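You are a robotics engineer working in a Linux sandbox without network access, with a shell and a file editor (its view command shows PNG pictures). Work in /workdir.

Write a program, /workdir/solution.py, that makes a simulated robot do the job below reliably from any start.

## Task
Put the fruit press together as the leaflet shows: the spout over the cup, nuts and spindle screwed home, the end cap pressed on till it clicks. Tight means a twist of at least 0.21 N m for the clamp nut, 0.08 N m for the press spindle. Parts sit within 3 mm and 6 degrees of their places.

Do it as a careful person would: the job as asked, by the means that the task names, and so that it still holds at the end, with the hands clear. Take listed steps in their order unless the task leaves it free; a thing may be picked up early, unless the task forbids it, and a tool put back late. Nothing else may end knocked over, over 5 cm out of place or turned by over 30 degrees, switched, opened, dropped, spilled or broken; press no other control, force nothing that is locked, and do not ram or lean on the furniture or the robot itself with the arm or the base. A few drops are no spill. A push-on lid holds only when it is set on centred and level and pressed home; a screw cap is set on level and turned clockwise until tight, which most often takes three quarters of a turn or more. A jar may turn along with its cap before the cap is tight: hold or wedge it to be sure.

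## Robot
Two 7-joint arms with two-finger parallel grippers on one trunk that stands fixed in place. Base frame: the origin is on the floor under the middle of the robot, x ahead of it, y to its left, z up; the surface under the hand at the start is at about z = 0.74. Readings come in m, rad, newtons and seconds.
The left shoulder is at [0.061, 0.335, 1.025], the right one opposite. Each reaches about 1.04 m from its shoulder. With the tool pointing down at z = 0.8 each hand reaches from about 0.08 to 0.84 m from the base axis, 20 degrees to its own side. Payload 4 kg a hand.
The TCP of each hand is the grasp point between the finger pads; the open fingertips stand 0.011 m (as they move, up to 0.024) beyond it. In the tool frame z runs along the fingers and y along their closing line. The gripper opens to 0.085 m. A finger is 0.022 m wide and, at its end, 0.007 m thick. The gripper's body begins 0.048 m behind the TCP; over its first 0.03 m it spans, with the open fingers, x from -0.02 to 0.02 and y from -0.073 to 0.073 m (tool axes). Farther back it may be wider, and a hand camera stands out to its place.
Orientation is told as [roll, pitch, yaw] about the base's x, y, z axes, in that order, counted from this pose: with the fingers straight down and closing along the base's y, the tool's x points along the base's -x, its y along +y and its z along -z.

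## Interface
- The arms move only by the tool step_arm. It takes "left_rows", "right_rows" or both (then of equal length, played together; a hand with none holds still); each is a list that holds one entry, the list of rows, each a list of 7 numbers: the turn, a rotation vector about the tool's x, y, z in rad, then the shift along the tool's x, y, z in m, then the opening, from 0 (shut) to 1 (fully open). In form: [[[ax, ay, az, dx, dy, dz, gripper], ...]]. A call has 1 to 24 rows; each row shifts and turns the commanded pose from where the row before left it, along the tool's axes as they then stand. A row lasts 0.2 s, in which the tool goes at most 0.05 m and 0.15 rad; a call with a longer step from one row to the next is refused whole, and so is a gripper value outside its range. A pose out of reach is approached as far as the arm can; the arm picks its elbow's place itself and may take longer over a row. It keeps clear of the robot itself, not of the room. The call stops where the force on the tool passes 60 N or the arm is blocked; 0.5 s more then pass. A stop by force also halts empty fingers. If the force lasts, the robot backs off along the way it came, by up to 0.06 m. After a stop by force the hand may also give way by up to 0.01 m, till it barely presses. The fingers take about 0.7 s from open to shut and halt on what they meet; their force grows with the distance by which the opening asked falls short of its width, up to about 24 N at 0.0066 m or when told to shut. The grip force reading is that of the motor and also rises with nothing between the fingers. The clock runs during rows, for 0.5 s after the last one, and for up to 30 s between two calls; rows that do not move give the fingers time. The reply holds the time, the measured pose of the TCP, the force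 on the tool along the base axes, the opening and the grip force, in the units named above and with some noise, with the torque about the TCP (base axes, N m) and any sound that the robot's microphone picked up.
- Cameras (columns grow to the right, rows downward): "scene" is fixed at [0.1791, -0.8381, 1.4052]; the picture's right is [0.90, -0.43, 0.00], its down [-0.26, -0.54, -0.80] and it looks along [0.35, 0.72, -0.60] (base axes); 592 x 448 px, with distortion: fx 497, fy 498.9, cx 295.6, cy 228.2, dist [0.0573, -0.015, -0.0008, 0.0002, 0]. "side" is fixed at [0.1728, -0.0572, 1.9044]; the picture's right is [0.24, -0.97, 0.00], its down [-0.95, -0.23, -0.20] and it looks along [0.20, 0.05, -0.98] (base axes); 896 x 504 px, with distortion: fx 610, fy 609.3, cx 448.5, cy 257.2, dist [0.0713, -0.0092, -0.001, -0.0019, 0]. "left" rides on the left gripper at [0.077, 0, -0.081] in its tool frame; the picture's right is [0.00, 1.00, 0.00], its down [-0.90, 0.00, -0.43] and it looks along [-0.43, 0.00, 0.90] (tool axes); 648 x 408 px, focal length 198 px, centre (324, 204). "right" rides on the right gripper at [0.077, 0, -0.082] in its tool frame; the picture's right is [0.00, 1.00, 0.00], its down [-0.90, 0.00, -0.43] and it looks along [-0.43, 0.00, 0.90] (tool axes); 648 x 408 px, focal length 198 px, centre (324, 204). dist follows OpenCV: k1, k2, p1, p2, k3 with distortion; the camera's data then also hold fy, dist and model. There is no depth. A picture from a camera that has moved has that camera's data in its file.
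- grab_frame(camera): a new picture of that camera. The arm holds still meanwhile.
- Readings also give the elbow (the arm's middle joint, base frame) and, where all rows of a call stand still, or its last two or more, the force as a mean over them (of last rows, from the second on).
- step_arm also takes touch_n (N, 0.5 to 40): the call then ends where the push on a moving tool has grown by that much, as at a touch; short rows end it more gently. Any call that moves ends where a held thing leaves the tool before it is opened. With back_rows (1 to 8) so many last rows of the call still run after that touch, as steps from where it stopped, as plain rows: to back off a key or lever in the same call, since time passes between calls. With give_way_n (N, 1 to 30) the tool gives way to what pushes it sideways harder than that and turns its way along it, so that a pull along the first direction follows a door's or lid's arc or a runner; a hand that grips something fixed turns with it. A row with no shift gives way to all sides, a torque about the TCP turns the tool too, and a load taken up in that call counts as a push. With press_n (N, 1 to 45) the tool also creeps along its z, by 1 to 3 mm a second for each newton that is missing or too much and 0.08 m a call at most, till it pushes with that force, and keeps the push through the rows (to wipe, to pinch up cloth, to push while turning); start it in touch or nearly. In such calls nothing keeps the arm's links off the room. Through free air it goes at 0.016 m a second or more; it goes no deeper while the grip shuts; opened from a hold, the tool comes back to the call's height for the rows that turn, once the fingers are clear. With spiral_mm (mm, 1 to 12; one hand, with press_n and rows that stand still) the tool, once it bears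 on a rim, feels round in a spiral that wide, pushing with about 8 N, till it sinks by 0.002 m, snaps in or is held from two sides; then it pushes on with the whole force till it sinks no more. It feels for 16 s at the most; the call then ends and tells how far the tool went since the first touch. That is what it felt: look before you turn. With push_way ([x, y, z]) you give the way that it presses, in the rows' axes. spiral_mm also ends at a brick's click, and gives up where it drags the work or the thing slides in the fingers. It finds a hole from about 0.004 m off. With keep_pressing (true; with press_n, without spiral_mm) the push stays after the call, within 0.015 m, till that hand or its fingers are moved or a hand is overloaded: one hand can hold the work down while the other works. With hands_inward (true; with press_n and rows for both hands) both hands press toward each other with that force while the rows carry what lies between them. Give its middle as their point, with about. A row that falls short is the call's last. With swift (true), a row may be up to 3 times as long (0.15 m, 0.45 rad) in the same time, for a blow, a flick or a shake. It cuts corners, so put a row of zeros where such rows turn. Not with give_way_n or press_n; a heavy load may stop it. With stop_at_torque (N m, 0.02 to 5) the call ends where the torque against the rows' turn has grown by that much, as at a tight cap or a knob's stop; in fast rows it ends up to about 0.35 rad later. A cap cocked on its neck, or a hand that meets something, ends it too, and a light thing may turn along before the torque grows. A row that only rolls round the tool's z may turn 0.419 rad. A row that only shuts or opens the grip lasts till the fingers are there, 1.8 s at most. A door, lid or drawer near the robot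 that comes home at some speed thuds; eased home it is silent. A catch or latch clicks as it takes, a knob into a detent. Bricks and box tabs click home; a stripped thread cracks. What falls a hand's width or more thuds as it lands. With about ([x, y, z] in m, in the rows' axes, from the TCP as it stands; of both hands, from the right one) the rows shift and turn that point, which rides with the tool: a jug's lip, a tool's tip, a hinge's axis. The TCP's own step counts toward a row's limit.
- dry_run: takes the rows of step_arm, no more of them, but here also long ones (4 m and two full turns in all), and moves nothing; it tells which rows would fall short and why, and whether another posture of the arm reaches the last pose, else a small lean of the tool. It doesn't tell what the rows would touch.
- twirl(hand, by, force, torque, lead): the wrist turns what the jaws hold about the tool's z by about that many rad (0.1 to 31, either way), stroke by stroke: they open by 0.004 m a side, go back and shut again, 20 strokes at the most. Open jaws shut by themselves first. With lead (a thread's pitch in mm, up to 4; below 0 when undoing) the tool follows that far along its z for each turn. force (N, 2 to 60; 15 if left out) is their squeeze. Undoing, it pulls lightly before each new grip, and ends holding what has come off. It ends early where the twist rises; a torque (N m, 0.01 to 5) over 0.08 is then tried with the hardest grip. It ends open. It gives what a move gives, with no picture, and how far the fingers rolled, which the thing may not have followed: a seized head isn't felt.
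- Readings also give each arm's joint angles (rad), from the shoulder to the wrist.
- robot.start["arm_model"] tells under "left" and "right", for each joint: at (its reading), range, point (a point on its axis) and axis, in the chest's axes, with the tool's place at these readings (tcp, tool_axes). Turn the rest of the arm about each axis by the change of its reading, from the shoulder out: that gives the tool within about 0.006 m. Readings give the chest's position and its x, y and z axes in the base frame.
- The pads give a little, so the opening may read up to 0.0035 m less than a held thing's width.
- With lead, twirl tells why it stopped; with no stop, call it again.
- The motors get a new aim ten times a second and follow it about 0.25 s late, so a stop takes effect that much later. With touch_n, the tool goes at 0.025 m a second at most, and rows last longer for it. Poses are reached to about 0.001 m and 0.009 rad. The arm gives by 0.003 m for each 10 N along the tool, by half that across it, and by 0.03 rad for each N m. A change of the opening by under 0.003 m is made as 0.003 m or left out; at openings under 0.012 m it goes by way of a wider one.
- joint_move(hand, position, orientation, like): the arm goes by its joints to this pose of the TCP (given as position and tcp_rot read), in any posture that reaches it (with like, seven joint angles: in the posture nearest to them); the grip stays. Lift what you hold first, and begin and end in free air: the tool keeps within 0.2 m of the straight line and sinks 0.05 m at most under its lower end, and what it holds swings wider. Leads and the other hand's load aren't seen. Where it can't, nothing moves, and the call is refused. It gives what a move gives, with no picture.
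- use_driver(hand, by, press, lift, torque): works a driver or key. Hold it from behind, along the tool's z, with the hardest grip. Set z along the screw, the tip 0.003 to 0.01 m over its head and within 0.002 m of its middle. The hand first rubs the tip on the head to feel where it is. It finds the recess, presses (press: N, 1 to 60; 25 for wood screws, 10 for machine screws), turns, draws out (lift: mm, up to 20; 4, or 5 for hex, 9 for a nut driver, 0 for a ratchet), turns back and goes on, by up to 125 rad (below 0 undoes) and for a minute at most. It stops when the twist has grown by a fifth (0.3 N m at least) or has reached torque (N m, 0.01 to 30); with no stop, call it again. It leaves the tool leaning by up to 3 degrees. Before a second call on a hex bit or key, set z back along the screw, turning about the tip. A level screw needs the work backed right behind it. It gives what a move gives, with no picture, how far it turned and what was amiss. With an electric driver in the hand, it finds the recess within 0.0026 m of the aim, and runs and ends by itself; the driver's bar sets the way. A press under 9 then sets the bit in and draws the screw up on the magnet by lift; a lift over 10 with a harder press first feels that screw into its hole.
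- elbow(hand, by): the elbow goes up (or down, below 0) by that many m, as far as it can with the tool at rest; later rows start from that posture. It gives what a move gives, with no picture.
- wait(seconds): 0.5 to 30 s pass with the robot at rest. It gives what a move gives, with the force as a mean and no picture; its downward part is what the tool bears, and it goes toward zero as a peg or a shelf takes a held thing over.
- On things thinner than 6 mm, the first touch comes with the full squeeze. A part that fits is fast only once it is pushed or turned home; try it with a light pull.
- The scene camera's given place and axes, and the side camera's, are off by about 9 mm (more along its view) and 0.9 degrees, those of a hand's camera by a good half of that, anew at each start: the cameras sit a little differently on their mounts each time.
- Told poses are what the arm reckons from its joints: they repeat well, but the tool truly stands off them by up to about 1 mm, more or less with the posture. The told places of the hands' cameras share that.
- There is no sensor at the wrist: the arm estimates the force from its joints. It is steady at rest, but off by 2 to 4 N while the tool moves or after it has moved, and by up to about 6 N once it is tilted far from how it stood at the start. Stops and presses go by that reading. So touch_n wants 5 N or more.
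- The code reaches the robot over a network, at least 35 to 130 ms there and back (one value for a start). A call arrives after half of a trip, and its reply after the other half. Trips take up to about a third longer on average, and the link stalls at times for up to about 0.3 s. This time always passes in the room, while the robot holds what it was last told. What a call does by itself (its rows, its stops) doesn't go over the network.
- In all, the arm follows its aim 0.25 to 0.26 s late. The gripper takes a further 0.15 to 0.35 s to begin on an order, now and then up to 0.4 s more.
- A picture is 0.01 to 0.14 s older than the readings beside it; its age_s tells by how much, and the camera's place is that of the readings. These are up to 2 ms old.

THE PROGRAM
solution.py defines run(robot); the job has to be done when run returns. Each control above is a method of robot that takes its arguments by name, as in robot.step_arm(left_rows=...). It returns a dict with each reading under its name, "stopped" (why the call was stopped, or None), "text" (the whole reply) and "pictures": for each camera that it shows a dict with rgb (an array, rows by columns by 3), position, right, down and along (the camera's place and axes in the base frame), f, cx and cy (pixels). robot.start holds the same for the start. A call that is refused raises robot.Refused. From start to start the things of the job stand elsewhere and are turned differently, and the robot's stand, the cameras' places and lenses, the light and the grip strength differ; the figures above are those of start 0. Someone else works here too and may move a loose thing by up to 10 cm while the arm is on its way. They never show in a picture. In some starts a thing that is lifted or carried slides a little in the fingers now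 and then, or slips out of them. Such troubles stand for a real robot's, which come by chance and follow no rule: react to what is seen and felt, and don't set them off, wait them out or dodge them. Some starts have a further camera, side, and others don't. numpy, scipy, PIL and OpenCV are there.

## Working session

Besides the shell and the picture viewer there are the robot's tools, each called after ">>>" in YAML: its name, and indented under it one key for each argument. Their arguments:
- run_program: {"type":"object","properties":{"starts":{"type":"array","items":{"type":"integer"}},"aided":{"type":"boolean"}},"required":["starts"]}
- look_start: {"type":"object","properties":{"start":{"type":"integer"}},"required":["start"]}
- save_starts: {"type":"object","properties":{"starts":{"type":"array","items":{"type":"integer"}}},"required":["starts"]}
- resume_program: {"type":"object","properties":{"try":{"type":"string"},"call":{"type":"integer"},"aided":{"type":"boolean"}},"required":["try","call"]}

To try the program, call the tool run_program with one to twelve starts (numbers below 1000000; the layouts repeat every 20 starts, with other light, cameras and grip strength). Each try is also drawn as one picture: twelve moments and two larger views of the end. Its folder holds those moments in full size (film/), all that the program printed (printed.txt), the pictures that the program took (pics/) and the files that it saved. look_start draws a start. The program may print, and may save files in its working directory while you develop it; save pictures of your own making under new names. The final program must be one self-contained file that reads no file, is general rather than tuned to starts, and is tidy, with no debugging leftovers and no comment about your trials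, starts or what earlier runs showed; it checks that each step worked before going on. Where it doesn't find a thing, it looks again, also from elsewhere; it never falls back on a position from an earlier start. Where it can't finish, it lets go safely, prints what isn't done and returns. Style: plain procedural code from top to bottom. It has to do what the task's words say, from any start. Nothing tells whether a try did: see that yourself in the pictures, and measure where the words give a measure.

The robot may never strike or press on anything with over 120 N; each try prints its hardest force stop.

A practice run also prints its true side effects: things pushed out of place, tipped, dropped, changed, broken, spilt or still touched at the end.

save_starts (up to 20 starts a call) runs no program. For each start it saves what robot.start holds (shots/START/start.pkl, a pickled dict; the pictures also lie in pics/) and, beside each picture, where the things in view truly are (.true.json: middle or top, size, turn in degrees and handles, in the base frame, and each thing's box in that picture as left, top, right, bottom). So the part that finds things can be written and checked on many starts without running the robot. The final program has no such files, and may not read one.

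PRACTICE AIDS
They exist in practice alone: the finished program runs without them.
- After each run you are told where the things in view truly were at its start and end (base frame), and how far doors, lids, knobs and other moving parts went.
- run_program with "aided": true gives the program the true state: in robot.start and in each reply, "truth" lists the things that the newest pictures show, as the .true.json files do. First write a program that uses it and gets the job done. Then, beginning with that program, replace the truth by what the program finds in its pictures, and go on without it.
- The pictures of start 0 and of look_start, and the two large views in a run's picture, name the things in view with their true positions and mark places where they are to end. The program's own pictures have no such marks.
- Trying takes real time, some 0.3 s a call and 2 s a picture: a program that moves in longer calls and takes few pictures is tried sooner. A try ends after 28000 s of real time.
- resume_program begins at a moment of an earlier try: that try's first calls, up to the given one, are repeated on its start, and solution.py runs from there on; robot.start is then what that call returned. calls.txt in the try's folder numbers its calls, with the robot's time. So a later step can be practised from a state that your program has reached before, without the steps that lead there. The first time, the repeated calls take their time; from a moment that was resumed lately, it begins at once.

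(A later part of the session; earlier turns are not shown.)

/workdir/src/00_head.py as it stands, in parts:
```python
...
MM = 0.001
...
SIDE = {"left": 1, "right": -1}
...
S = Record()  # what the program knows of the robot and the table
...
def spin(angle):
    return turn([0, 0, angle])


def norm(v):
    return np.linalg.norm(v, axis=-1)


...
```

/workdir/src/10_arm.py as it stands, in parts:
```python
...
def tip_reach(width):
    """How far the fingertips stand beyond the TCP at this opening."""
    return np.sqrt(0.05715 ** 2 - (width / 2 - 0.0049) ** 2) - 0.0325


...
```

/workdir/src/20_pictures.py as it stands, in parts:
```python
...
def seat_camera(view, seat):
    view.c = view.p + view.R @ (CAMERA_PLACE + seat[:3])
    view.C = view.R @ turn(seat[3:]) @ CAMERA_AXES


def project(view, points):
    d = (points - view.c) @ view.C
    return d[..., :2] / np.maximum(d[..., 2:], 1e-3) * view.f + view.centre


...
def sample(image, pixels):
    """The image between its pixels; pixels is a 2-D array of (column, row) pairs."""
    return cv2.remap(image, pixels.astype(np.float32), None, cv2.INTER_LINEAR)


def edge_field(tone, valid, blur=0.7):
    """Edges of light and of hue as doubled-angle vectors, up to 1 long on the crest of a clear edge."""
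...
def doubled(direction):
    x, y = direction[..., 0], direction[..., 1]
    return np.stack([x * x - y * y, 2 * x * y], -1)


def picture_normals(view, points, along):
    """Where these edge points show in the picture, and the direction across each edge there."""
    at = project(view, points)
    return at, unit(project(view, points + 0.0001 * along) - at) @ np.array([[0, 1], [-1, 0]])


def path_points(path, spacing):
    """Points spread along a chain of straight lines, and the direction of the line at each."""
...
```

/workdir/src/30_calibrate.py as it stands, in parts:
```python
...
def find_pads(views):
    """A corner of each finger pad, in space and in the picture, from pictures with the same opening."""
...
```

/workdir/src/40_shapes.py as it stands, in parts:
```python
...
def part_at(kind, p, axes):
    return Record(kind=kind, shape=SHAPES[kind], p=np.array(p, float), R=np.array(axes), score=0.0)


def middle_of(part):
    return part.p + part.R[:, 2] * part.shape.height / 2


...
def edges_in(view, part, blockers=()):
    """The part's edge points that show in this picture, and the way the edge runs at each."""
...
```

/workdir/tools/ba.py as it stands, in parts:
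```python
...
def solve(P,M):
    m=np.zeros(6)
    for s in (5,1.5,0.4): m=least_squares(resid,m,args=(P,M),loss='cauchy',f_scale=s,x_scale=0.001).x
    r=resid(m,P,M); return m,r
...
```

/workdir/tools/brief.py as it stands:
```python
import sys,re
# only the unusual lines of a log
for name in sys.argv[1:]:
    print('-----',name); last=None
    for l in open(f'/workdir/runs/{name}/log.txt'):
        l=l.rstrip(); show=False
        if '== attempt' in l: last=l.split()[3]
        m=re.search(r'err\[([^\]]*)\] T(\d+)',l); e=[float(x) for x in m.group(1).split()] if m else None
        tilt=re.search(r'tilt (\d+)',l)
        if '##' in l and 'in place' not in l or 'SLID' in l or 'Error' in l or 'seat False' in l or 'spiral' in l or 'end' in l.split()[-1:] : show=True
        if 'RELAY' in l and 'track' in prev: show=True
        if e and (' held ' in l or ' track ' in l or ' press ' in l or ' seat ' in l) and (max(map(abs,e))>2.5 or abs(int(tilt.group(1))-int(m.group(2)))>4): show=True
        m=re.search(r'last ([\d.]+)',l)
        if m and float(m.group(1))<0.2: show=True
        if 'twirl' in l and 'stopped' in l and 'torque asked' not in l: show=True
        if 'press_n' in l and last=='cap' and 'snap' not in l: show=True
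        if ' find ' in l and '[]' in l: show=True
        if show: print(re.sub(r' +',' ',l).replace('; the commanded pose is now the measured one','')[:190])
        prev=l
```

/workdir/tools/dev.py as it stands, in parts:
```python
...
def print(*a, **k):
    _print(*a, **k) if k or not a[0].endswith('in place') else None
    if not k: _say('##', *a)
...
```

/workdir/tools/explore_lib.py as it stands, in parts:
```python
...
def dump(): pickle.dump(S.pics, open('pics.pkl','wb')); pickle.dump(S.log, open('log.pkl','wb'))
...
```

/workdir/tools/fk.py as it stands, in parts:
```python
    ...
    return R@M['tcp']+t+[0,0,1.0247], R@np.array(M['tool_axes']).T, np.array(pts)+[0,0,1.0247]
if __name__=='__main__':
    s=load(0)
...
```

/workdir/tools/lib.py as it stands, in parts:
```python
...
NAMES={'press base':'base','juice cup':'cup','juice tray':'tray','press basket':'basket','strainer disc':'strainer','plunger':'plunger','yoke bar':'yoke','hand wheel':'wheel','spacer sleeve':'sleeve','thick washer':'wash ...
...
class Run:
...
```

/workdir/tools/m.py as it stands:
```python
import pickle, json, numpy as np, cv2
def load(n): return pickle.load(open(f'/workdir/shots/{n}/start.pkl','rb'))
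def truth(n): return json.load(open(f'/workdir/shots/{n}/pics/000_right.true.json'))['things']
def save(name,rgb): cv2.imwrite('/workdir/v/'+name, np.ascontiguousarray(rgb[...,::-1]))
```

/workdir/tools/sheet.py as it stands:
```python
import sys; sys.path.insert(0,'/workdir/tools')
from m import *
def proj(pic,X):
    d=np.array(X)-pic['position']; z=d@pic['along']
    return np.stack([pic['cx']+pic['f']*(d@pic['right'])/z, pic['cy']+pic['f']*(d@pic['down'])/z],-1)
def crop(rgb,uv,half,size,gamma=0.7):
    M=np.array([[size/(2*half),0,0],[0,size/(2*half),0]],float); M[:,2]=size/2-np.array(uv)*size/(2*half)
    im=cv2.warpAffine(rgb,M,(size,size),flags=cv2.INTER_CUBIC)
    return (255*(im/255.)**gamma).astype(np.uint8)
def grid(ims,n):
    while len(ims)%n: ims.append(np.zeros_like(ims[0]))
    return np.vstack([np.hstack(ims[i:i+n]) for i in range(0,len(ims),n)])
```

```bash
cd /workdir && python tools/brief.py 020_start20 020_start22 020_start24 020_start27
```

```text
----- 020_start20
[165|29] plan tray@[572.5 459.9 746.4] tilt 8 s0.49 err[-0.4 -1.1 -2.8] T9 dyaw0.1 left seat c0.2 lean8/0 yaw176/180 st0,0,0,0 o21
[177|33] track tray@[572.8 460.5 746.5] tilt 9 s0.49 err[-0.1 -0.3 -2.7] T9 dyaw0.5 last 0.55
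[177|33] plan tray@[572.8 460.5 746.5] tilt 9 s0.49 err[-0.1 -0.3 -2.7] T9 dyaw0.5 left seat c0.2 lean9/0 yaw177/180 st0,0,0,0 o21
[480|87] held yoke@[495.9 50.9 949.5] tilt 0 s0.00 err[ 1.9 -0.2 4.5] T2 dyaw-0.3 off [0.1 0.2 0.1] w34.1
[569|101] track washer@[ 357.9 -220.5 745.3] tilt 24 s0.44 err[ 1.2 0.5 -3. ] T51 last 0.55
[569|101] plan washer@[ 357.9 -220.5 745.3] tilt 24 s0.44 err[ 1.2 0.5 -3. ] T51 left seat c4.2 lean24/0 yaw13/150 st0,0,2,0 o21
[574|102] track washer@[ 358.4 -220.3 745.6] tilt 29 s0.44 err[ 1.4 0.7 -2.9] T51 last 0.56
[579|104] held washer@[ 360.4 -219. 746.8] tilt 29 s0.00 err[ 3.5 1. -1.7] T50 off [-2.2 0.1 0. ] w23.9
[588|105] held washer@[577.6 52.5 950. ] tilt 0 s0.00 err[-2.4 1.5 -3. ] T21 off [-2.2 0.1 0. ] w23.9
[603|105] step_arm {'press_n': 8, 'spiral_mm': 4} [577.4 50. 954. ] F [-4.5, 0.6, -1.0] Tz 0.24 w 0.0224 ['the left tool went since the first touch: [-0.0006, 0.0002, 0.0]', 'stopped in row 
[606|105] ## washer: the washer does not go in
[608|106] held washer@[575.9 50.9 947. ] tilt 2 s0.00 err[-1.2 0.9 -4. ] T38 off [-2.2 0.1 0. ] w22.4
[613|107] held washer@[ 419.2 -225.2 769.8] tilt 0 s0.00 err[-0.8 1.8 -3.2] T40 off [-2.2 0.1 0. ] w22.4
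[624|107] plan washer@[ 419.7 -225.6 750. ] tilt 0 s0.00 err[ -0.3 1.4 -23. ] T40 left seat c0.1 lean0/0 yaw117/180 st0,0,0,0 o21
[713|121] step_arm {'press_n': 8, 'spiral_mm': 4} [413.3 51.9 954.9] F [-0.3, -1.7, -2.5] Tz 0.32 w 0.032 ['the right tool went since the first touch: [-0.0002, 0.0, -0.0004]', 'stopped in r
[720|121] plan nut@[ 587.5 -134.6 740. ] tilt 0 s0.55 err[ 1.5 2.4 -1.5] T12 right seat c4.0 lean0/0 yaw-166/-150 st0,0,6,0 o21
[1060|151] end
----- 020_start22
[201|35] press base@[474.1 147.7 740. ] tilt 0 s0.57 err[1.1 3.1 0.5] T0 dyaw0.6
[203|36] held tray@[474.6 147.6 810.1] tilt 0 s0.00 err[0.6 2.6 1.1] T1 dyaw1.6 off [ 1.5 0.7 -0.5] w2.9
[203|36] press base@[474.2 147.6 740. ] tilt 0 s0.54 err[1.2 3.1 0.5] T0 dyaw0.6
[214|38] press base@[474.4 147.4 740. ] tilt 0 s0.52 err[1.4 2.8 0.5] T0 dyaw0.4
[700|119] plan spindle@[ 475.3 -165.3 764. ] tilt 90 s0.16 err[ 0.6 -1.6 -0. ] T90 left RELAY [354.1 -94.1 782.6] c28.6 lean0/0 yaw131/71 st2,-90,0,0 o21
[723|121] ## spindle: the fingers did not shut on the spindle as they should
[764|125] plan spindle@[ 474.4 -161.4 764. ] tilt 90 s0.16 err[ 0. 0.8 -0. ] T90 right RELAY [354.1 -94.1 782.6] c28.8 lean0/0 yaw-44/-109 st2,90,0,0 o21
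[784|127] ## spindle: something is in the way of the fingers beside the spindle
[807|131] ## spindle: no way to take the spindle was found
[862|140] plan spindle@[ 474.8 -163.9 763.9] tilt 90 s0.24 err[ 0.6 -1.4 -0.1] T90 left RELAY [354.1 -94.1 782.6] c28.6 lean0/0 yaw136/71 st2,-90,0,0 o21
[881|142] ## spindle: something is in the way of the fingers beside the spindle
[915|146] plan spindle@[ 474.4 -161.6 763.9] tilt 90 s0.24 err[ 0.1 0.7 -0.1] T90 right RELAY [353.3 -63.8 784.6] c34.3 lean0/0 yaw-44/-108 st2,90,2,0 o11
[945|150] plan spindle@[ 334.2 -124.2 763.9] tilt 90 s0.00 err[ 0.3 -0.4 -22.1] T90 right seat c10.1 lean30/60 yaw-108/-164 st0,60,0,4 o21
[1050|160] seat False spindle@[475. 144.4 891.7] tilt 1 s0.00 err[ 1.3 -0.8 0.2] T0 miss [ 1.8 0.4 15.7]
[1291|177] ## cap: the cap is not where it was
[1392|190] end
----- 020_start24
[178|33] track tray@[612.5 491.1 748.7] tilt 9 s0.45 err[ 0.1 2.6 -0.5] T10 dyaw0.1 last 0.45
[178|33] plan tray@[612.5 491.1 748.7] tilt 9 s0.45 err[ 0.1 2.6 -0.5] T10 dyaw0.1 left seat c0.7 lean9/0 yaw245/204 st0,0,0,0 o21
[183|34] track tray@[612.5 491.2 748.8] tilt 10 s0.45 err[ 0. 2.7 -0.4] T10 dyaw0.1 last 0.47
[200|37] held tray@[452.3 66.9 809.9] tilt 0 s0.00 err[-0.3 1.1 2.9] T2 dyaw4.6 off [ 0.6 -0.5 1. ] w3.7
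[200|37] press base@[454.8 72.1 740. ] tilt 0 s0.50 err[2.6 3.5 0.5] T0 dyaw-0.3
[201|38] held tray@[455.4 71.6 809.7] tilt 0 s0.00 err[0.8 0.8 2.7] T2 dyaw4.7 off [ 0.6 -0.5 1. ] w3.7
[201|38] press base@[454.9 72.6 740. ] tilt 0 s0.46 err[2.7 4. 0.5] T0 dyaw-0.3
[216|40] press base@[455.3 71.6 740. ] tilt 0 s0.45 err[3.1 3. 0.5] T0 dyaw1.2
[216|40] seat False tray@[455.3 73. 791.4] tilt 4 s0.00 err[2.4 2.1 1.3] T3 dyaw2.4 miss [0.1 1.4 3.4]
[267|44] plan tray@[453.7 69.8 791.5] tilt 4 s0.00 err[ 0.6 -1.3 1.4] T3 dyaw-83.5 left RELAY [453. 388.2 789.1] c11.4 lean4/0 yaw175/150 st0,0,0,0 o21
[275|45] track tray@[457.1 72.5 789.6] tilt 0 s0.00 err[ 3.5 0.8 -0.4] T3 dyaw-85.3 last 0.42
[280|46] track tray@[457.2 72.9 788.7] tilt 0 s0.00 err[ 3.6 1.1 -1.3] T3 dyaw-75.5 last 0.32
[284|46] ## tray: the fingers did not shut on the tray as they should
[303|48] track tray@[452.6 72.1 789.7] tilt 0 s0.00 err[-0.2 3.3 1.7] T0 dyaw-1.0 last 0.56
[314|48] plan tray@[452.6 72.1 789.7] tilt 0 s0.00 err[-0.2 3.3 1.7] T0 dyaw-1.0 right seat c0.0 lean0/0 yaw-161/-155 st0,0,0,0 o21
[334|52] held tray@[455.4 71.2 810.1] tilt 0 s0.00 err[ 1.2 -1.2 3.1] T1 dyaw-0.6 off [0.6 0.3 0.2] w2.5
[335|53] held tray@[453.3 67.4 810.3] tilt 0 s0.00 err[ 1.1 -1. 3.3] T1 dyaw-0.6 off [0.6 0.3 0.2] w2.5
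[371|57] track basket@[501. 308. 750.] tilt 0 s0.57 err[3. 1. 0.5] T0 last 0.61
[371|57] plan basket@[501. 308. 750.] tilt 0 s0.57 err[3. 1. 0.5] T0 left seat c0.0 lean0/0 yaw180/144 st0,0,0,0 o21
[373|58] track basket@[500.9 308.3 750. ] tilt 0 s0.57 err[2.9 1.3 0.5] T0 last 0.63
[377|59] track basket@[501.1 308.7 750. ] tilt 0 s0.57 err[3.1 1.7 0.5] T0 last 0.58
[379|60] held basket@[505.7 309.9 750.2] tilt 0 s0.00 err[4.5 1.9 0.7] T0 off [ 3.7 -1.9 0.2] w4.0
[386|61] held basket@[453.1 68.4 830.6] tilt 0 s0.00 err[ 3.9 -0.6 0.1] T0 off [ 3.7 -1.9 0.2] w4.3
[386|61] press base@[456. 69.7 740. ] tilt 0 s0.42 err[3.8 1.1 0.5] T0 dyaw-0.1
[387|62] held basket@[456.5 69.9 830.7] tilt 0 s0.00 err[ 4.3 -1. 0.2] T0 off [ 3.7 -1.9 0.2] w4.3
[387|62] press base@[456.1 69.4 740. ] tilt 0 s0.47 err[3.9 0.8 0.5] T0 dyaw-0.1
[401|64] press base@[455.6 68.6 740. ] tilt 0 s0.52 err[ 3.4 -0. 0.5] T0 dyaw0.4
[401|64] seat True basket@[455.1 69.9 801.4] tilt 1 s0.00 err[ 3.4 -0.4 1.9] T0 miss [-0.5 1.3 1.4]
[486|77] held plunger@[358.2 463.6 750.3] tilt 0 s0.00 err[2.2 2.8 0.3] T0 off [ 0.7 -1.9 0.2] w26.0
[494|78] held plunger@[451. 68.8 870.2] tilt 0 s0.00 err[3.9 0. 0.2] T0 off [ 0.7 -1.9 0.2] w26.0
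[494|78] press base@[455. 68.8 740. ] tilt 0 s0.54 err[2.8 0.2 0.5] T0 dyaw0.0
[497|79] held plunger@[455. 70. 869.3] tilt 0 s0.00 err[ 4.1 -0.1 0.3] T0 off [ 0.7 -1.9 0.2] w26.0
[497|79] press base@[455. 68.9 740. ] tilt 0 s0.54 err[2.8 0.3 0.5] T0 dyaw0.0
[515|81] press base@[455.2 68.6 740. ] tilt 0 s0.53 err[3. 0. 0.5] T0 dyaw0.4
[515|81] seat True plunger@[453.7 70.8 805.4] tilt 1 s0.00 err[3.3 0.4 1.4] T0 miss [-1. 0.9 1.4]
[599|92] track sleeve@[ 472.9 -140.6 750. ] tilt 0 s0.56 err[ 2.9 -0.6 0. ] T0 last 0.59
[599|92] plan sleeve@[ 472.9 -140.6 750. ] tilt 0 s0.56 err[ 2.9 -0.6 0. ] T0 left seat c1.0 lean0/0 yaw135/159 st0,0,2,0 o21
[605|93] track sleeve@[ 472.8 -140.6 750. ] tilt 0 s0.56 err[ 2.8 -0.6 0. ] T0 last 0.59
[610|94] track sleeve@[ 472.8 -140.5 750. ] tilt 0 s0.56 err[ 2.8 -0.5 0. ] T0 last 0.63
[611|95] held sleeve@[ 473. -140. 749.9] tilt 0 s0.00 err[ 3. -1. -0.1] T1 off [-1.5 -1.4 -0.1] w21.7
[640|98] seat True sleeve@[529.6 102.3 836.7] tilt 0 s0.00 err[3.8 0.2 1.7] T0 miss [ 1.6 -0.7 1.7]
[716|108] track washer@[ 422.6 -146.5 750. ] tilt 0 s0.63 err[ 2.6 -1.5 0. ] T0 last 0.58
[716|108] plan washer@[ 422.6 -146.5 750. ] tilt 0 s0.63 err[ 2.6 -1.5 0. ] T0 left seat c0.0 lean0/0 yaw120/159 st0,0,0,0 o21
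[719|109] track washer@[ 422.8 -146.3 750. ] tilt 0 s0.63 err[ 2.8 -1.3 0. ] T0 last 0.60
[723|110] track washer@[ 423.1 -146.1 750. ] tilt 0 s0.63 err[ 3.1 -1.1 0. ] T0 last 0.50
[732|112] held washer@[528.1 101.7 949.6] tilt 0 s0.00 err[ 3.1 0.7 -0.4] T0 off [-0.3 -1.2 0. ] w22.9
[746|114] seat True washer@[529.3 102.7 913. ] tilt 1 s0.00 err[ 3.3 -0.3 2. ] T0 miss [ 0.7 -0.4 2. ]
[823|124] track nut@[ 323.6 -146.7 750. ] tilt 0 s0.58 err[ 2.6 -1.7 0.5] T0 last 0.56
[823|124] plan nut@[ 323.6 -146.7 750. ] tilt 0 s0.58 err[ 2.6 -1.7 0.5] T0 left seat c0.0 lean0/0 yaw120/159 st0,0,0,0 o21
[826|125] track nut@[ 323.7 -146.4 750. ] tilt 0 s0.58 err[ 2.7 -1.4 0.5] T0 last 0.53
[830|126] track nut@[ 323.7 -146.1 750. ] tilt 0 s0.58 err[ 2.7 -1.1 0.5] T0 last 0.52
[839|128] held nut@[527.6 100.2 950.9] tilt 0 s0.00 err[2.6 0.1 0.4] T0 off [-0.5 -1.6 0.2] w31.6
[859|130] track nut@[ 289.8 -279.4 740. ] tilt 0 s0.45 err[2.8 1.6 0.5] T0 last 0.60
[859|130] plan nut@[ 289.8 -279.4 740. ] tilt 0 s0.45 err[2.8 1.6 0.5] T0 left seat c0.6 lean0/0 yaw180/144 st0,0,0,0 o21
[862|131] track nut@[ 289.9 -279.3 740. ] tilt 0 s0.45 err[2.9 1.7 0.5] T0 last 0.53
[866|132] track nut@[ 289.9 -279. 740. ] tilt 0 s0.45 err[2.9 2. 0.5] T0 last 0.42
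[868|133] held nut@[ 289.6 -278.3 739.8] tilt 0 s0.00 err[ 2.6 1.7 -0.7] T1 off [-0.2 -1.5 -0.2] w31.6
[876|134] held nut@[378.2 36.1 949.6] tilt 1 s0.00 err[ 3.2 -0.8 0.1] T1 off [-0.2 -1.5 -0.2] w31.6
[915|138] plan spindle@[ 447.7 -176.6 764. ] tilt 90 s0.20 err[-0.3 -0.9 -0. ] T90 right RELAY [ 404.2 -138.5 778.4] c34.5 lean30/30 yaw-264/-109 st2,60,2,7 o21
[927|141] held spindle@[ 448.2 -171.2 767.2] tilt 90 s0.00 err[0.2 4.5 3.2] T90 off [-5.7 -0.9 1.2] w12.4
[938|142] held spindle@[ 378.8 -214.8 784.8] tilt 90 s0.00 err[-1.3 -5.3 9.8] T76 off [-5.7 -0.9 1.2] w12.1
[991|142] plan spindle@[ 377.9 -214.4 764. ] tilt 90 s0.00 err[ -2.3 -4.9 -11. ] T76 left seat c10.5 lean30/60 yaw71/279 st0,-60,0,-4 o21
[1007|146] ## spindle: the spindle is not where it was
[1141|161] seat False spindle@[451.8 67.3 892.2] tilt 0 s0.00 err[-0.2 -1.5 0.7] T0 miss [-0.6 -0.2 16.2]
[1164|163] track spindle@[454.8 68.4 892.8] tilt 0 s0.00 err[ 2.8 -0.6 1.3] T0 last 0.39
[1164|163] plan spindle@[454.8 68.4 892.8] tilt 0 s0.00 err[ 2.8 -0.6 1.3] T0 left seat c0.0 lean0/0 yaw141/144 st0,0,0,0 o21
[1167|164] track spindle@[454.8 68.4 892.1] tilt 0 s0.00 err[ 2.8 -0.6 0.6] T0 last 0.34
[1174|166] held spindle@[455.4 69.4 891.5] tilt 0 s0.00 err[ 3.3 -0.5 -0. ] T0 off [-0.3 -2. 0.7] w27.6
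[1177|167] held spindle@[452.7 67.3 925.5] tilt 0 s0.00 err[ 3.5 0.3 -0. ] T0 off [-0.3 -2. 0.7] w27.6
[1398|183] SLID
[1440|185] end
----- 020_start27
[131|26] held cup@[ 488.6 -395.1 752.9] tilt 1 s0.00 err[ 1.6 -1.7 2.9] T0 off [0.9 0.7 0.3] w50.8
[139|27] held cup@[429.8 23.8 772.8] tilt 0 s0.00 err[ 2.8 -0.1 2.8] T1 off [0.9 0.7 0.3] w50.8
[386|68] ## sleeve: the right hand has met something (stopped in row 4 (right hand): the held thing left the tool)
[388|68] ## sleeve: the sleeve has slipped out of the fingers
[432|74] SLID
[587|103] ## washer: the right hand has met something (stopped in row 13 (right hand): the held thing left the tool)
[590|103] ## washer: the washer has slipped out of the fingers
[671|116] ## washer: no way to take the washer was found
[687|121] ## washer: no way to take the washer was found
[703|126] ## washer: no way to take the washer was found
[720|131] ## washer: no way to take the washer was found
[735|136] ## washer: no way to take the washer was found
[752|141] ## washer: no way to take the washer was found
[767|146] ## washer: no way to take the washer was found
[784|151] ## washer: no way to take the washer was found
[800|156] ## washer: no way to take the washer was found
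[816|161] ## washer: no way to take the washer was found
[832|166] ## washer: no way to take the washer was found
[848|171] ## washer: no way to take the washer was found
[864|176] ## washer: no way to take the washer was found
[881|181] find washer []
[881|181] find washer []
[983|203] find washer []
[983|203] ## washer: no washer is to be seen
[1000|203] ## Not done: washer, nut, nut, spindle, wheel, cap
[1000|203] end
```

View /workdir/runs/020_start27/film.png

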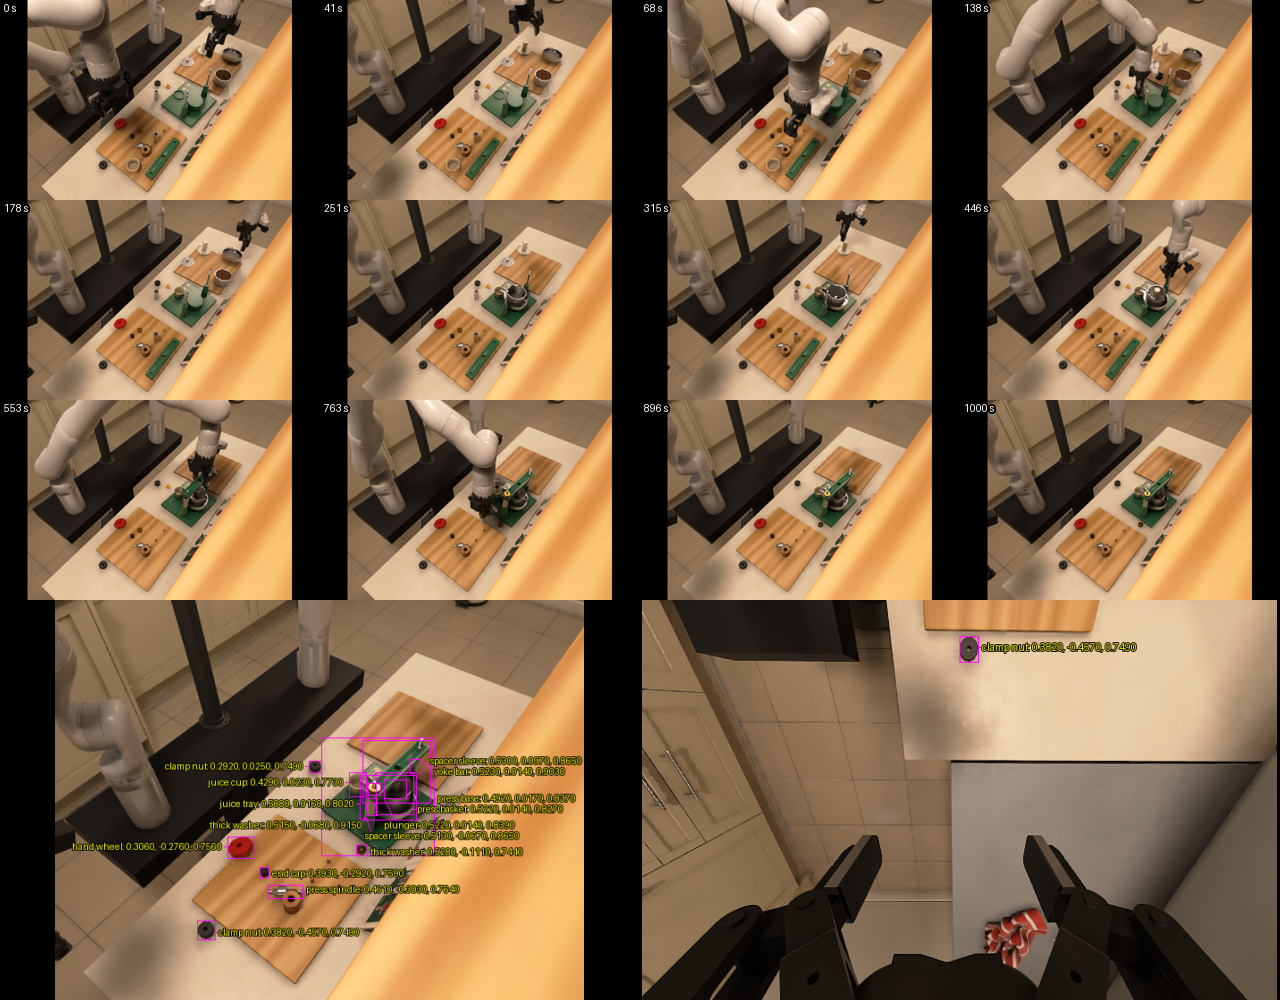

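```bash
cd /workdir && cat tools/lib.py tools/ed.py; cat /tmp/p.py; ls runs/020_start27 | head -40
```

```text
import sys, glob, pickle, time, json, os; sys.path.insert(0,'/workdir/tools')
exec(''.join(open(f).read() for f in sorted(glob.glob('/workdir/src/*.py'))))
from sheet import crop, grid, save
from m import truth
np.set_printoptions(suppress=True,linewidth=200,precision=3)
cv2.setNumThreads(1); S.base=S.lost=None
def survey_file(n): return f"/workdir/runs/{'006' if n<9 else '007'}_start{n}/views.pkl"
def load_views(f,seat=None):
    S.seat=seat or {h:np.zeros(6) for h in SIDE}; S.table=0.74; V=[]
    for d in pickle.load(open(f,'rb')):
        v=make_view(d['hand'],d['picture'],d['position'],d['width']); v.tag=d['tag']; v.n=len(V); V.append(v)
    return V
def survey(n):
    seat,S.cloud=pickle.load(open(f'/workdir/v/cal_{n}.pkl','rb')); return load_views(survey_file(n),seat)
NAMES={'press base':'base','juice cup':'cup','juice tray':'tray','press basket':'basket','strainer disc':'strainer','plunger':'plunger','yoke bar':'yoke','hand wheel':'wheel','spacer sleeve':'sleeve','thick washer':'washer','press spindle':'spindle','end cap':'cap','clamp nut':'nut'}
def true_parts(n):
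    out=[]
    for t in truth(n):
        k=NAMES[t['name']]; R=spin(np.radians(t['yaw'])); c=np.array(t['centre'])+R@[0,{'base':0.03,'tray':0.014}.get(k,0),0]
        p=part_at(k,c-UP*SHAPES[k].height/2,R); p.tilt=t['tilt']; p.mid=c; p.t=t
        if t['tilt']==0: p.p[2]=t['foot_top_z'][0]; p.mid=middle_of(p)
        out.append(p)
    return out
def overlay(v,parts,size=300,half=None,gamma=0.7,text='',dots=True):
    p=parts[0]; m=middle_of(p); uv=project(v,m); half=half or max(p.shape.radius,p.shape.height/2)*1.35*v.f/((m-v.c)@v.C[:,2])+3
    im=crop((v.tone**2*200).clip(0,255).astype(np.uint8),uv,half,size,gamma)
    for q,col in zip(parts,[(255,0,255),(0,255,255),(255,255,0)]*9):
        if dots:
            for x in (project(v,edges_in(v,q)[0])-uv)*size/2/half+size/2: cv2.circle(im,tuple((x*8).round().astype(int)),8,col,-1,cv2.LINE_AA,3)
    cv2.putText(im,text,(3,12),0,0.4,(0,0,255),1); return im
def close_views(V,p,n=99):
    m=middle_of(p); W=[v for v in V if shown(v,m[None])[0]]
    return sorted(W,key=lambda v:norm(v.c-m))[:n]
def old_views():
    S.seat=pickle.load(open('/workdir/v/cal2.pkl','rb')); V=[]
    for f in ('003','004'):
        for d in pickle.load(open(f'/workdir/runs/{f}_start2/pics.pkl','rb')):
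            V.append(make_view(d['hand'],d['pic'],d['pose'][0],0.085))
    return V
_d=open('/workdir/tools/dev.py').read(); exec(_d[_d.index('def _rich'):_d.index('def _vs')])
_NAMES=NAMES; exec(_d[_d.index('def _vs'):_d.index('def _wrap')])
class Run:
    def __init__(s,name): s.L=pickle.load(open(f'/workdir/runs/{name}/views.pkl','rb')); S.table=0.74; s.seat=s.L[-1]['state']['seat']
    def __getitem__(s,i):
        global _truth
        d=s.L[i]; vars(S).update(_rich(d['state'])); S.seat=s.seat; pic=dict(d['picture']); pic['rgb']=cv2.imdecode(pic['rgb'],1); _truth=d['truth']
        v=make_view(d['hand'],pic,d['position'],d['width']); v.n=i; v.tag=d['tag']; v.truth=d['truth']; return v
def sheet(run,ids,half=130,size=330,at=(324,230),cols=4):
    R=Run(run); ims=[]
    for i in ids:
        v=R[i]; im=crop(v.rgb,at,half,size); cv2.putText(im,f"{i} {''.join(v.tag)}",(4,14),0,0.45,(255,255,0),1); ims.append(im)
    save('a.png',grid(ims,min(cols,len(ims))))
def sub(p,a,b,n=1):
    p='/workdir/src/'+[f for f in __import__('os').listdir('/workdir/src') if f.startswith(str(p))][0]
    s=open(p).read(); assert s.count(a)>=1,(p,a); assert n==0 or s.count(a)==n,(p,a,s.count(a)); open(p,'w').write(s.replace(a,b))
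def between(p,a,b,new):
    p='/workdir/src/'+[f for f in __import__('os').listdir('/workdir/src') if f.startswith(str(p))][0]
    s=open(p).read(); i=s.index(a); j=s.index(b,i) if b else len(s); open(p,'w').write(s[:i]+new+s[j:])
exec(open('/workdir/tools/lib.py').read())
def describe(m):
    if m.cost==np.inf: return 'NONE'
    g=m.grip; return f"{m.hand[0]}{'' if m.goal.seat else ' RELAY'+str(m.goal.at.p.round(2))} c{m.cost:.1f} lean{np.degrees(norm(m.at.lean)):.0f}/{np.degrees(norm(m.goal.at.lean)):.0f} st{g.number},{np.degrees(g.pitch):.0f},{g.style[3]*1e3:.0f},{g.style[4]*1e3:.0f} o{(m.opening-g.width)*1e3:.0f}"
for n in map(int,sys.argv[1:]):
    F,S.table_top,S.leaflet,S.behind_leaflet,odd=pickle.load(open(f'v/found{n}.pkl','rb')); S.table=0.74
    F=[part_at(*f[:3]) for f in F]; S.boards=F[-2:]; S.base=F[0]; S.loose=F[1:-2]; S.mounted=[]; S.bumps=[]; S.failed=[]; S.held=None
    if not any(p.kind=='spindle' for p in S.loose): print('   (no spindle)')
    map_leaflet(pickle.load(open(f'v/cal_{n}.pkl','rb'))[1]); s=f'{n}:'; t0=time.time()
    for step in STEPS:
        parts=[p for p in S.loose if p.kind==step.kind]
        if not parts: continue
        part=parts[0]
        for k in range(3):
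            m=plan_move(part,open_seats(step))
            if m.cost>2.5: s+=f' {step.kind}/{np.degrees(tilt_of(part)):.0f} {describe(m)};'
            if m.cost==np.inf: break
            q=laid_flat(carried(m.goal.at,m.grip.held))[0]; part.p,part.R=q.p,q.R
            if m.goal.seat: break
        S.loose.remove(part); S.mounted.append(m.goal.seat if m.cost<np.inf and m.goal.seat else open_seats(step)[0].seat)
    print(s,f'{time.time()-t0:.0f}s',flush=True)
calls.txt
film
film.png
log.txt
pics
printed.txt
solution.py
state_152.5.pkl
state_208.0.pkl
state_245.1.pkl
state_300.8.pkl
state_352.6.pkl
state_390.1.pkl
state_455.1.pkl
state_525.3.pkl
state_567.3.pkl
state_591.6.pkl
state_643.5.pkl
state_675.5.pkl
state_692.0.pkl
state_708.3.pkl
state_724.2.pkl
state_740.3.pkl
state_756.2.pkl
state_772.3.pkl
state_788.3.pkl
state_804.8.pkl
state_820.8.pkl
state_83.5.pkl
state_837.1.pkl
state_853.1.pkl
state_869.4.pkl
views.pkl
```

```bash
cd /workdir && export OMP_NUM_THREADS=1 OPENBLAS_NUM_THREADS=1 && cat > /tmp/c.py <<'E'
exec(open('/workdir/tools/lib.py').read())
ims=[]
for name in sys.argv[1:]:
    R=Run(name); print(name,{h:np.append(R.seat[h][:3]*1e3,np.degrees(R.seat[h][3:])).round(2) for h in SIDE})
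    V=[R[i] for i in range(22)]
    for h in SIDE:
        W=[v for v in V if v.hand==h]
        c,px=find_pads(W); print(h,(project(W[0],c)-px).round(2).ravel())
        mean=(np.mean([v.tone for v in W],0)**2*200).clip(0,255).astype(np.uint8)
        v=W[0]
        for k,side in enumerate((1,-1)):
            path = np.array([(11, 7.5, 0.9), (11, 0.25, 0.9), (-11, 0.25, 0.9), (-11, 0.25, -20)]) * MM
            path = (path + [0, v.width / 2, tip_reach(v.width)]) * [1, side, 1]
            uv=px[k]+[0,12]; half=36; size=300
            im=crop(mean,uv,half,size,0.6)
            for x in (project(v,path_points(v.p+path@v.R.T,2*MM)[0])-uv)*size/2/half+size/2: cv2.circle(im,tuple((x*8).round().astype(int)),10,(255,0,255),-1,cv2.LINE_AA,3)
            cv2.putText(im,name+h,(3,12),0,0.4,(0,0,255),1); ims.append(im)
save('a.png',grid(ims,4))
E
python /tmp/c.py 020_start24 020_start22 020_start27
```

```text
020_start24 {'left': array([ 5.9 , -1.36, -2.94,  0.01, -0.87, -0.14]), 'right': array([ 0.82,  1.01,  2.02,  0.59, -0.11, -0.15])}
left [-0.15 -0.05  5.1   3.65]
right [-0.1  -0.55  0.45  0.  ]
020_start22 {'left': array([ 6.11, -0.15, -6.22,  0.07, -0.19, -0.51]), 'right': array([ 1.42,  6.39, -0.8 ,  0.43, -0.26, -0.07])}
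left [-4.25  0.1   0.35 -0.7 ]
right [-3.2  0.6  0.3 -0.4]
020_start27 {'left': array([ 0.74,  2.93, -1.15,  0.67,  0.19,  0.28]), 'right': array([-1.01,  3.83,  1.05, -0.29, -0.19, -0.3 ])}
left [ 0.   0.1  0.  -0.1]
right [-2.75 -0.25  0.4  -0.3 ]
```

View /workdir/v/a.png

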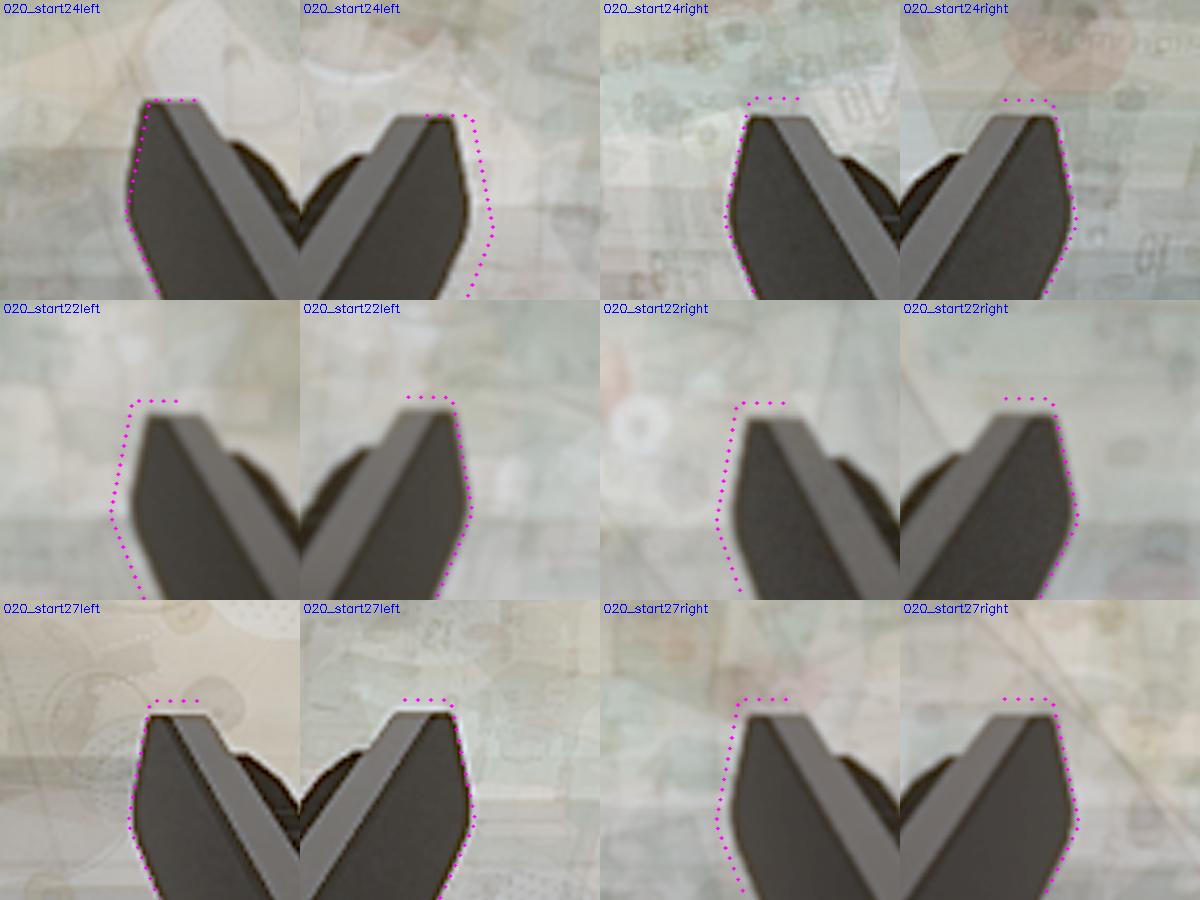

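```bash
cd /workdir && export OMP_NUM_THREADS=1 OPENBLAS_NUM_THREADS=1 && cat > /tmp/ts.py <<'E'
exec(open('/workdir/tools/lib.py').read())
def tparts(truth):
    out=[]
    for t in truth:
        k=NAMES.get(t['name'])
        if k in (None,'spindle') or t['tilt']!=0: continue
        R=spin(np.radians(t['yaw'])); c=np.array(t['centre'])+R@[0,{'base':0.03,'tray':0.014}.get(k,0),0]
        p=part_at(k,c,R); p.p[2]=t['foot_top_z'][0]; out.append(p)
    return out
def true_seat(V,seat):
    seat=seat.copy(); notches=np.linspace(-3,3,31)
    for blur in (1.6,1.0,0.8,0.8):
        rates,offs,st=[],[],[]
        for v in V:
            seat_camera(v,seat)
            P=[edges_in(v,p) for p in v.parts if norm(middle_of(p)-v.c)<0.36]
            if not P: continue
            pts,al=[np.vstack(h) for h in zip(*P)]
            if len(pts)<5: continue
            at,ac=picture_normals(v,pts,al); r=[]
            for k in range(6):
                d=np.zeros(6); d[k]=1e-4; seat_camera(v,seat+d); r.append(np.sum((project(v,pts)-at)*ac,1)/1e-4)
            seat_camera(v,seat)
            o=blur*notches*np.ones((len(pts),1)); f=sample(v.edges,at[:,None]+o[...,None]*ac[:,None])
            rates.append(np.array(r).T); offs.append(o); st.append(np.sum(f*doubled(ac)[:,None],2))
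        rates,offs,st=np.vstack(rates),np.vstack(offs),np.vstack(st); pull=st.clip(0)**2; step=np.zeros(6)
        for share in np.linspace(1,0.3,15):
            w=pull*np.exp(-0.5*((offs-(rates@step)[:,None])/max(share*blur,0.7))**2); aim=np.sum(w*offs,1)/(w.sum(1)+1e-9); tr=w.max(1)[:,None]
            step=np.linalg.solve(rates.T@(tr*rates),(tr*rates).T@aim)
        seat+=step
    return seat
fmt=lambda s:np.append(s[:3]*1e3,np.degrees(s[3:])).round(2)
if __name__=='__main__':
  for name in sys.argv[1:]:
    R=Run(name); V=[]; out={}
    for i in range(len(R.L)):
        v=R[i]
        if S.held: continue
        v.parts=[p for p in tparts(v.truth) if p.kind not in('tray','cup','basket') and (p.p[2]<0.76 or p.kind=='yoke')]; V.append(v)
    for h in SIDE:
        s=true_seat([v for v in V if v.hand==h],R.seat[h]); out[h]=s; print(name,h,fmt(s),'err',fmt(R.seat[h]-s),flush=True)
    pickle.dump(out,open(f'/workdir/v/true_seat_{name}.pkl','wb'))
E
(python /tmp/ts.py 020_start24 020_start22 020_start27 020_start20 018_start8 > /tmp/o1 2>&1 &  python /tmp/ts.py 018_start1 019_start0 019_start3 019_start5 019_start6 > /tmp/o2 2>&1; wait); cat /tmp/o1 /tmp/o2
```

```text
020_start24 left [ 1.13  1.5  -2.48  0.37 -0.21  0.02] err [ 4.77 -2.86 -0.46 -0.36 -0.66 -0.15]
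020_start24 right [ 0.73  0.67  2.97  0.66 -0.07 -0.35] err [ 0.09  0.34 -0.95 -0.07 -0.05  0.2 ]
020_start22 left [ 3.51 -1.61 -5.59 -0.11  0.23 -0.55] err [ 2.6   1.46 -0.63  0.18 -0.42  0.05]
020_start22 right [-0.66  4.81 -0.42  0.21  0.06 -0.13] err [ 2.08  1.58 -0.38  0.21 -0.33  0.06]
020_start27 left [ 0.14  4.49 -1.93  0.86  0.29  0.43] err [ 0.6  -1.56  0.78 -0.2  -0.1  -0.15]
020_start27 right [-3.35  3.16  2.08 -0.32  0.12 -0.3 ] err [ 2.34  0.67 -1.03  0.03 -0.31 -0.  ]
020_start20 left [ 3.64 -0.6  -8.19 -0.64  0.16  0.72] err [ 0.62  0.06  0.51 -0.01 -0.07  0.04]
020_start20 right [ 5.63 -4.37 -0.73 -0.33 -0.24  0.51] err [ 1.98  0.03  0.01  0.02 -0.12 -0.06]
018_start8 left [-1.68 -3.41 -6.1  -0.18 -0.71 -0.29] err [ 0.48  0.47 -0.35  0.07 -0.05  0.1 ]
018_start8 right [ 1.94 -2.93  3.08 -0.07 -0.04  0.52] err [ 0.25  0.04  0.66  0.02 -0.04 -0.03]
018_start1 left [-5.28 -1.86 -0.41  0.07 -0.4  -0.15] err [ 0.66  0.88  0.24  0.08 -0.08  0.18]
018_start1 right [-2.09  6.29  2.47 -0.13 -0.18  0.2 ] err [ 1.88 -0.58 -0.09 -0.03 -0.25 -0.01]
019_start0 left [-6.45 -0.89  3.82  0.08  0.27 -0.02] err [-0.1  -0.92  0.67 -0.15  0.   -0.01]
019_start0 right [ 2.77  0.47 -4.99 -0.01  0.31  0.47] err [ 1.59 -0.98 -0.43 -0.1  -0.29 -0.01]
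019_start3 left [ 2.17  3.31  0.09 -0.21  0.48 -0.23] err [ 0.56  1.29  0.23  0.05 -0.23  0.01]
019_start3 right [ 1.4  -0.02  0.39 -0.15  0.33  0.1 ] err [ 0.82 -0.08  0.35  0.01 -0.09 -0.05]
019_start5 left [-6.42  3.8   0.61  0.01 -0.35 -0.23] err [ 1.06 -1.29 -0.29 -0.08 -0.23 -0.05]
019_start5 right [-3.12  2.51 -3.6  -0.1  -0.4   0.3 ] err [ 0.92  0.   -0.24  0.02 -0.12 -0.01]
019_start6 left [  5.38   3.11 -10.65   0.06  -0.09   0.08] err [ 0.63  0.06 -0.19  0.   -0.09 -0.04]
019_start6 right [-1.29 -0.71  8.88 -0.03 -0.21  0.47] err [-0.17 -0.54  0.02 -0.15  0.02  0.01]
```

```bash
cd /workdir && export OMP_NUM_THREADS=1 OPENBLAS_NUM_THREADS=1 && cat > /tmp/c2.py <<'E'
exec(open('/workdir/tools/lib.py').read())
ims=[]
for name in sys.argv[1:]:
    R=Run(name); R.seat=pickle.load(open(f'v/true_seat_{name}.pkl','rb'))
    V=[R[i] for i in range(22)]
    for h in SIDE:
        W=[v for v in V if v.hand==h]; v=W[0]
        tone=np.mean([v.tone for v in W],0); edges=edge_field(tone,v.clear>0)
        mean=(tone**2*200).clip(0,255).astype(np.uint8); s=f'{name} {h:5s} w{v.width*1e3:.1f} '
        for k,side in enumerate((1,-1)):
            path = np.array([(11, 7.5, 0), (11, 0, 0), (-11, 0, 0), (-11, 0, -20)]) * MM
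            path = (path + [0, v.width / 2, tip_reach(v.width)]) * [1, side, 1]
            for a,b in zip(path,path[1:]):
                pts,al=path_points(v.p+np.array([a+(b-a)*0.25,a+(b-a)*0.75])@v.R.T,0.5*MM); at,ac=picture_normals(v,pts,al)
                o=np.linspace(-7,7,141); g=sample(cv2.GaussianBlur(tone.mean(2),(0,0),0.6),at[:,None]+o[:,None]*ac[:,None]*side).mean(0); d=abs(np.gradient(g)); d=np.convolve(d,np.hanning(15),'same')
                s+=f' {o[d.argmax()]:5.2f}'
            s+=' |'
            uv=project(v,v.p+v.R@path[1])+[0,12]; half=36; size=300
            im=crop(mean,uv,half,size,0.6)
            for x in (project(v,path_points(v.p+path@v.R.T,2*MM)[0])-uv)*size/2/half+size/2: cv2.circle(im,tuple((x*8).round().astype(int)),10,(255,0,255),-1,cv2.LINE_AA,3)
            cv2.putText(im,name+h,(3,12),0,0.4,(0,0,255),1); ims.append(im)
        print(s)
save('a.png',grid(ims[:12],4))
E
python /tmp/c2.py 020_start24 020_start22 020_start27 020_start20 018_start8 018_start1 019_start0 019_start3 019_start5 019_start6
```

```text
020_start24 left  w85.3  -3.30 -0.20 -0.90 | -3.00  0.00 -0.60 |
020_start24 right w85.3  -1.90  1.30 -0.30 | -1.90  0.50 -1.00 |
020_start22 left  w85.1  -4.30 -1.30 -1.40 | -3.40 -0.80 -1.10 |
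020_start22 right w85.1  -4.10 -0.50 -0.60 | -4.50 -0.90 -1.10 |
020_start27 left  w85.2  -3.60 -1.80 -1.90 | -3.00  1.60  1.30 |
020_start27 right w85.2  -4.30 -0.30 -0.60 | -4.40  0.20 -0.20 |
020_start20 left  w85.3  -3.60 -0.50 -0.60 | -4.00 -0.50 -0.70 |
020_start20 right w85.3  -4.60 -0.30  0.00 | -4.80 -0.30  0.20 |
018_start8 left  w85.2  -2.80  0.30 -0.40 | -3.10 -0.30 -0.90 |
018_start8 right w85.2  -3.70 -0.80 -1.20 | -3.40 -0.30 -0.60 |
018_start1 left  w85.2  -3.50 -1.00 -1.50 | -3.90 -0.80 -1.00 |
018_start1 right w85.2  -3.60 -0.40 -0.50 | -3.80  0.60  0.20 |
019_start0 left  w85.0  -3.80 -1.70 -2.20 | -4.00 -0.40 -0.40 |
019_start0 right w85.0  -2.70 -0.70 -1.20 | -2.70 -0.40 -0.90 |
019_start3 left  w85.2  -2.80  0.60 -0.20 | -3.00 -1.80 -2.60 |
019_start3 right w85.2  -3.70  0.20  0.00 | -4.00  0.00 -0.40 |
019_start5 left  w85.2  -3.10 -1.40 -1.90 | -2.70  1.00  0.30 |
019_start5 right w85.2  -3.10 -0.10 -0.40 | -3.20 -0.20 -0.70 |
019_start6 left  w85.2  -3.30 -0.40 -0.70 | -3.20 -0.20 -0.80 |
019_start6 right w85.2  -3.20  1.30  0.30 | -3.10  0.60 -0.50 |
```

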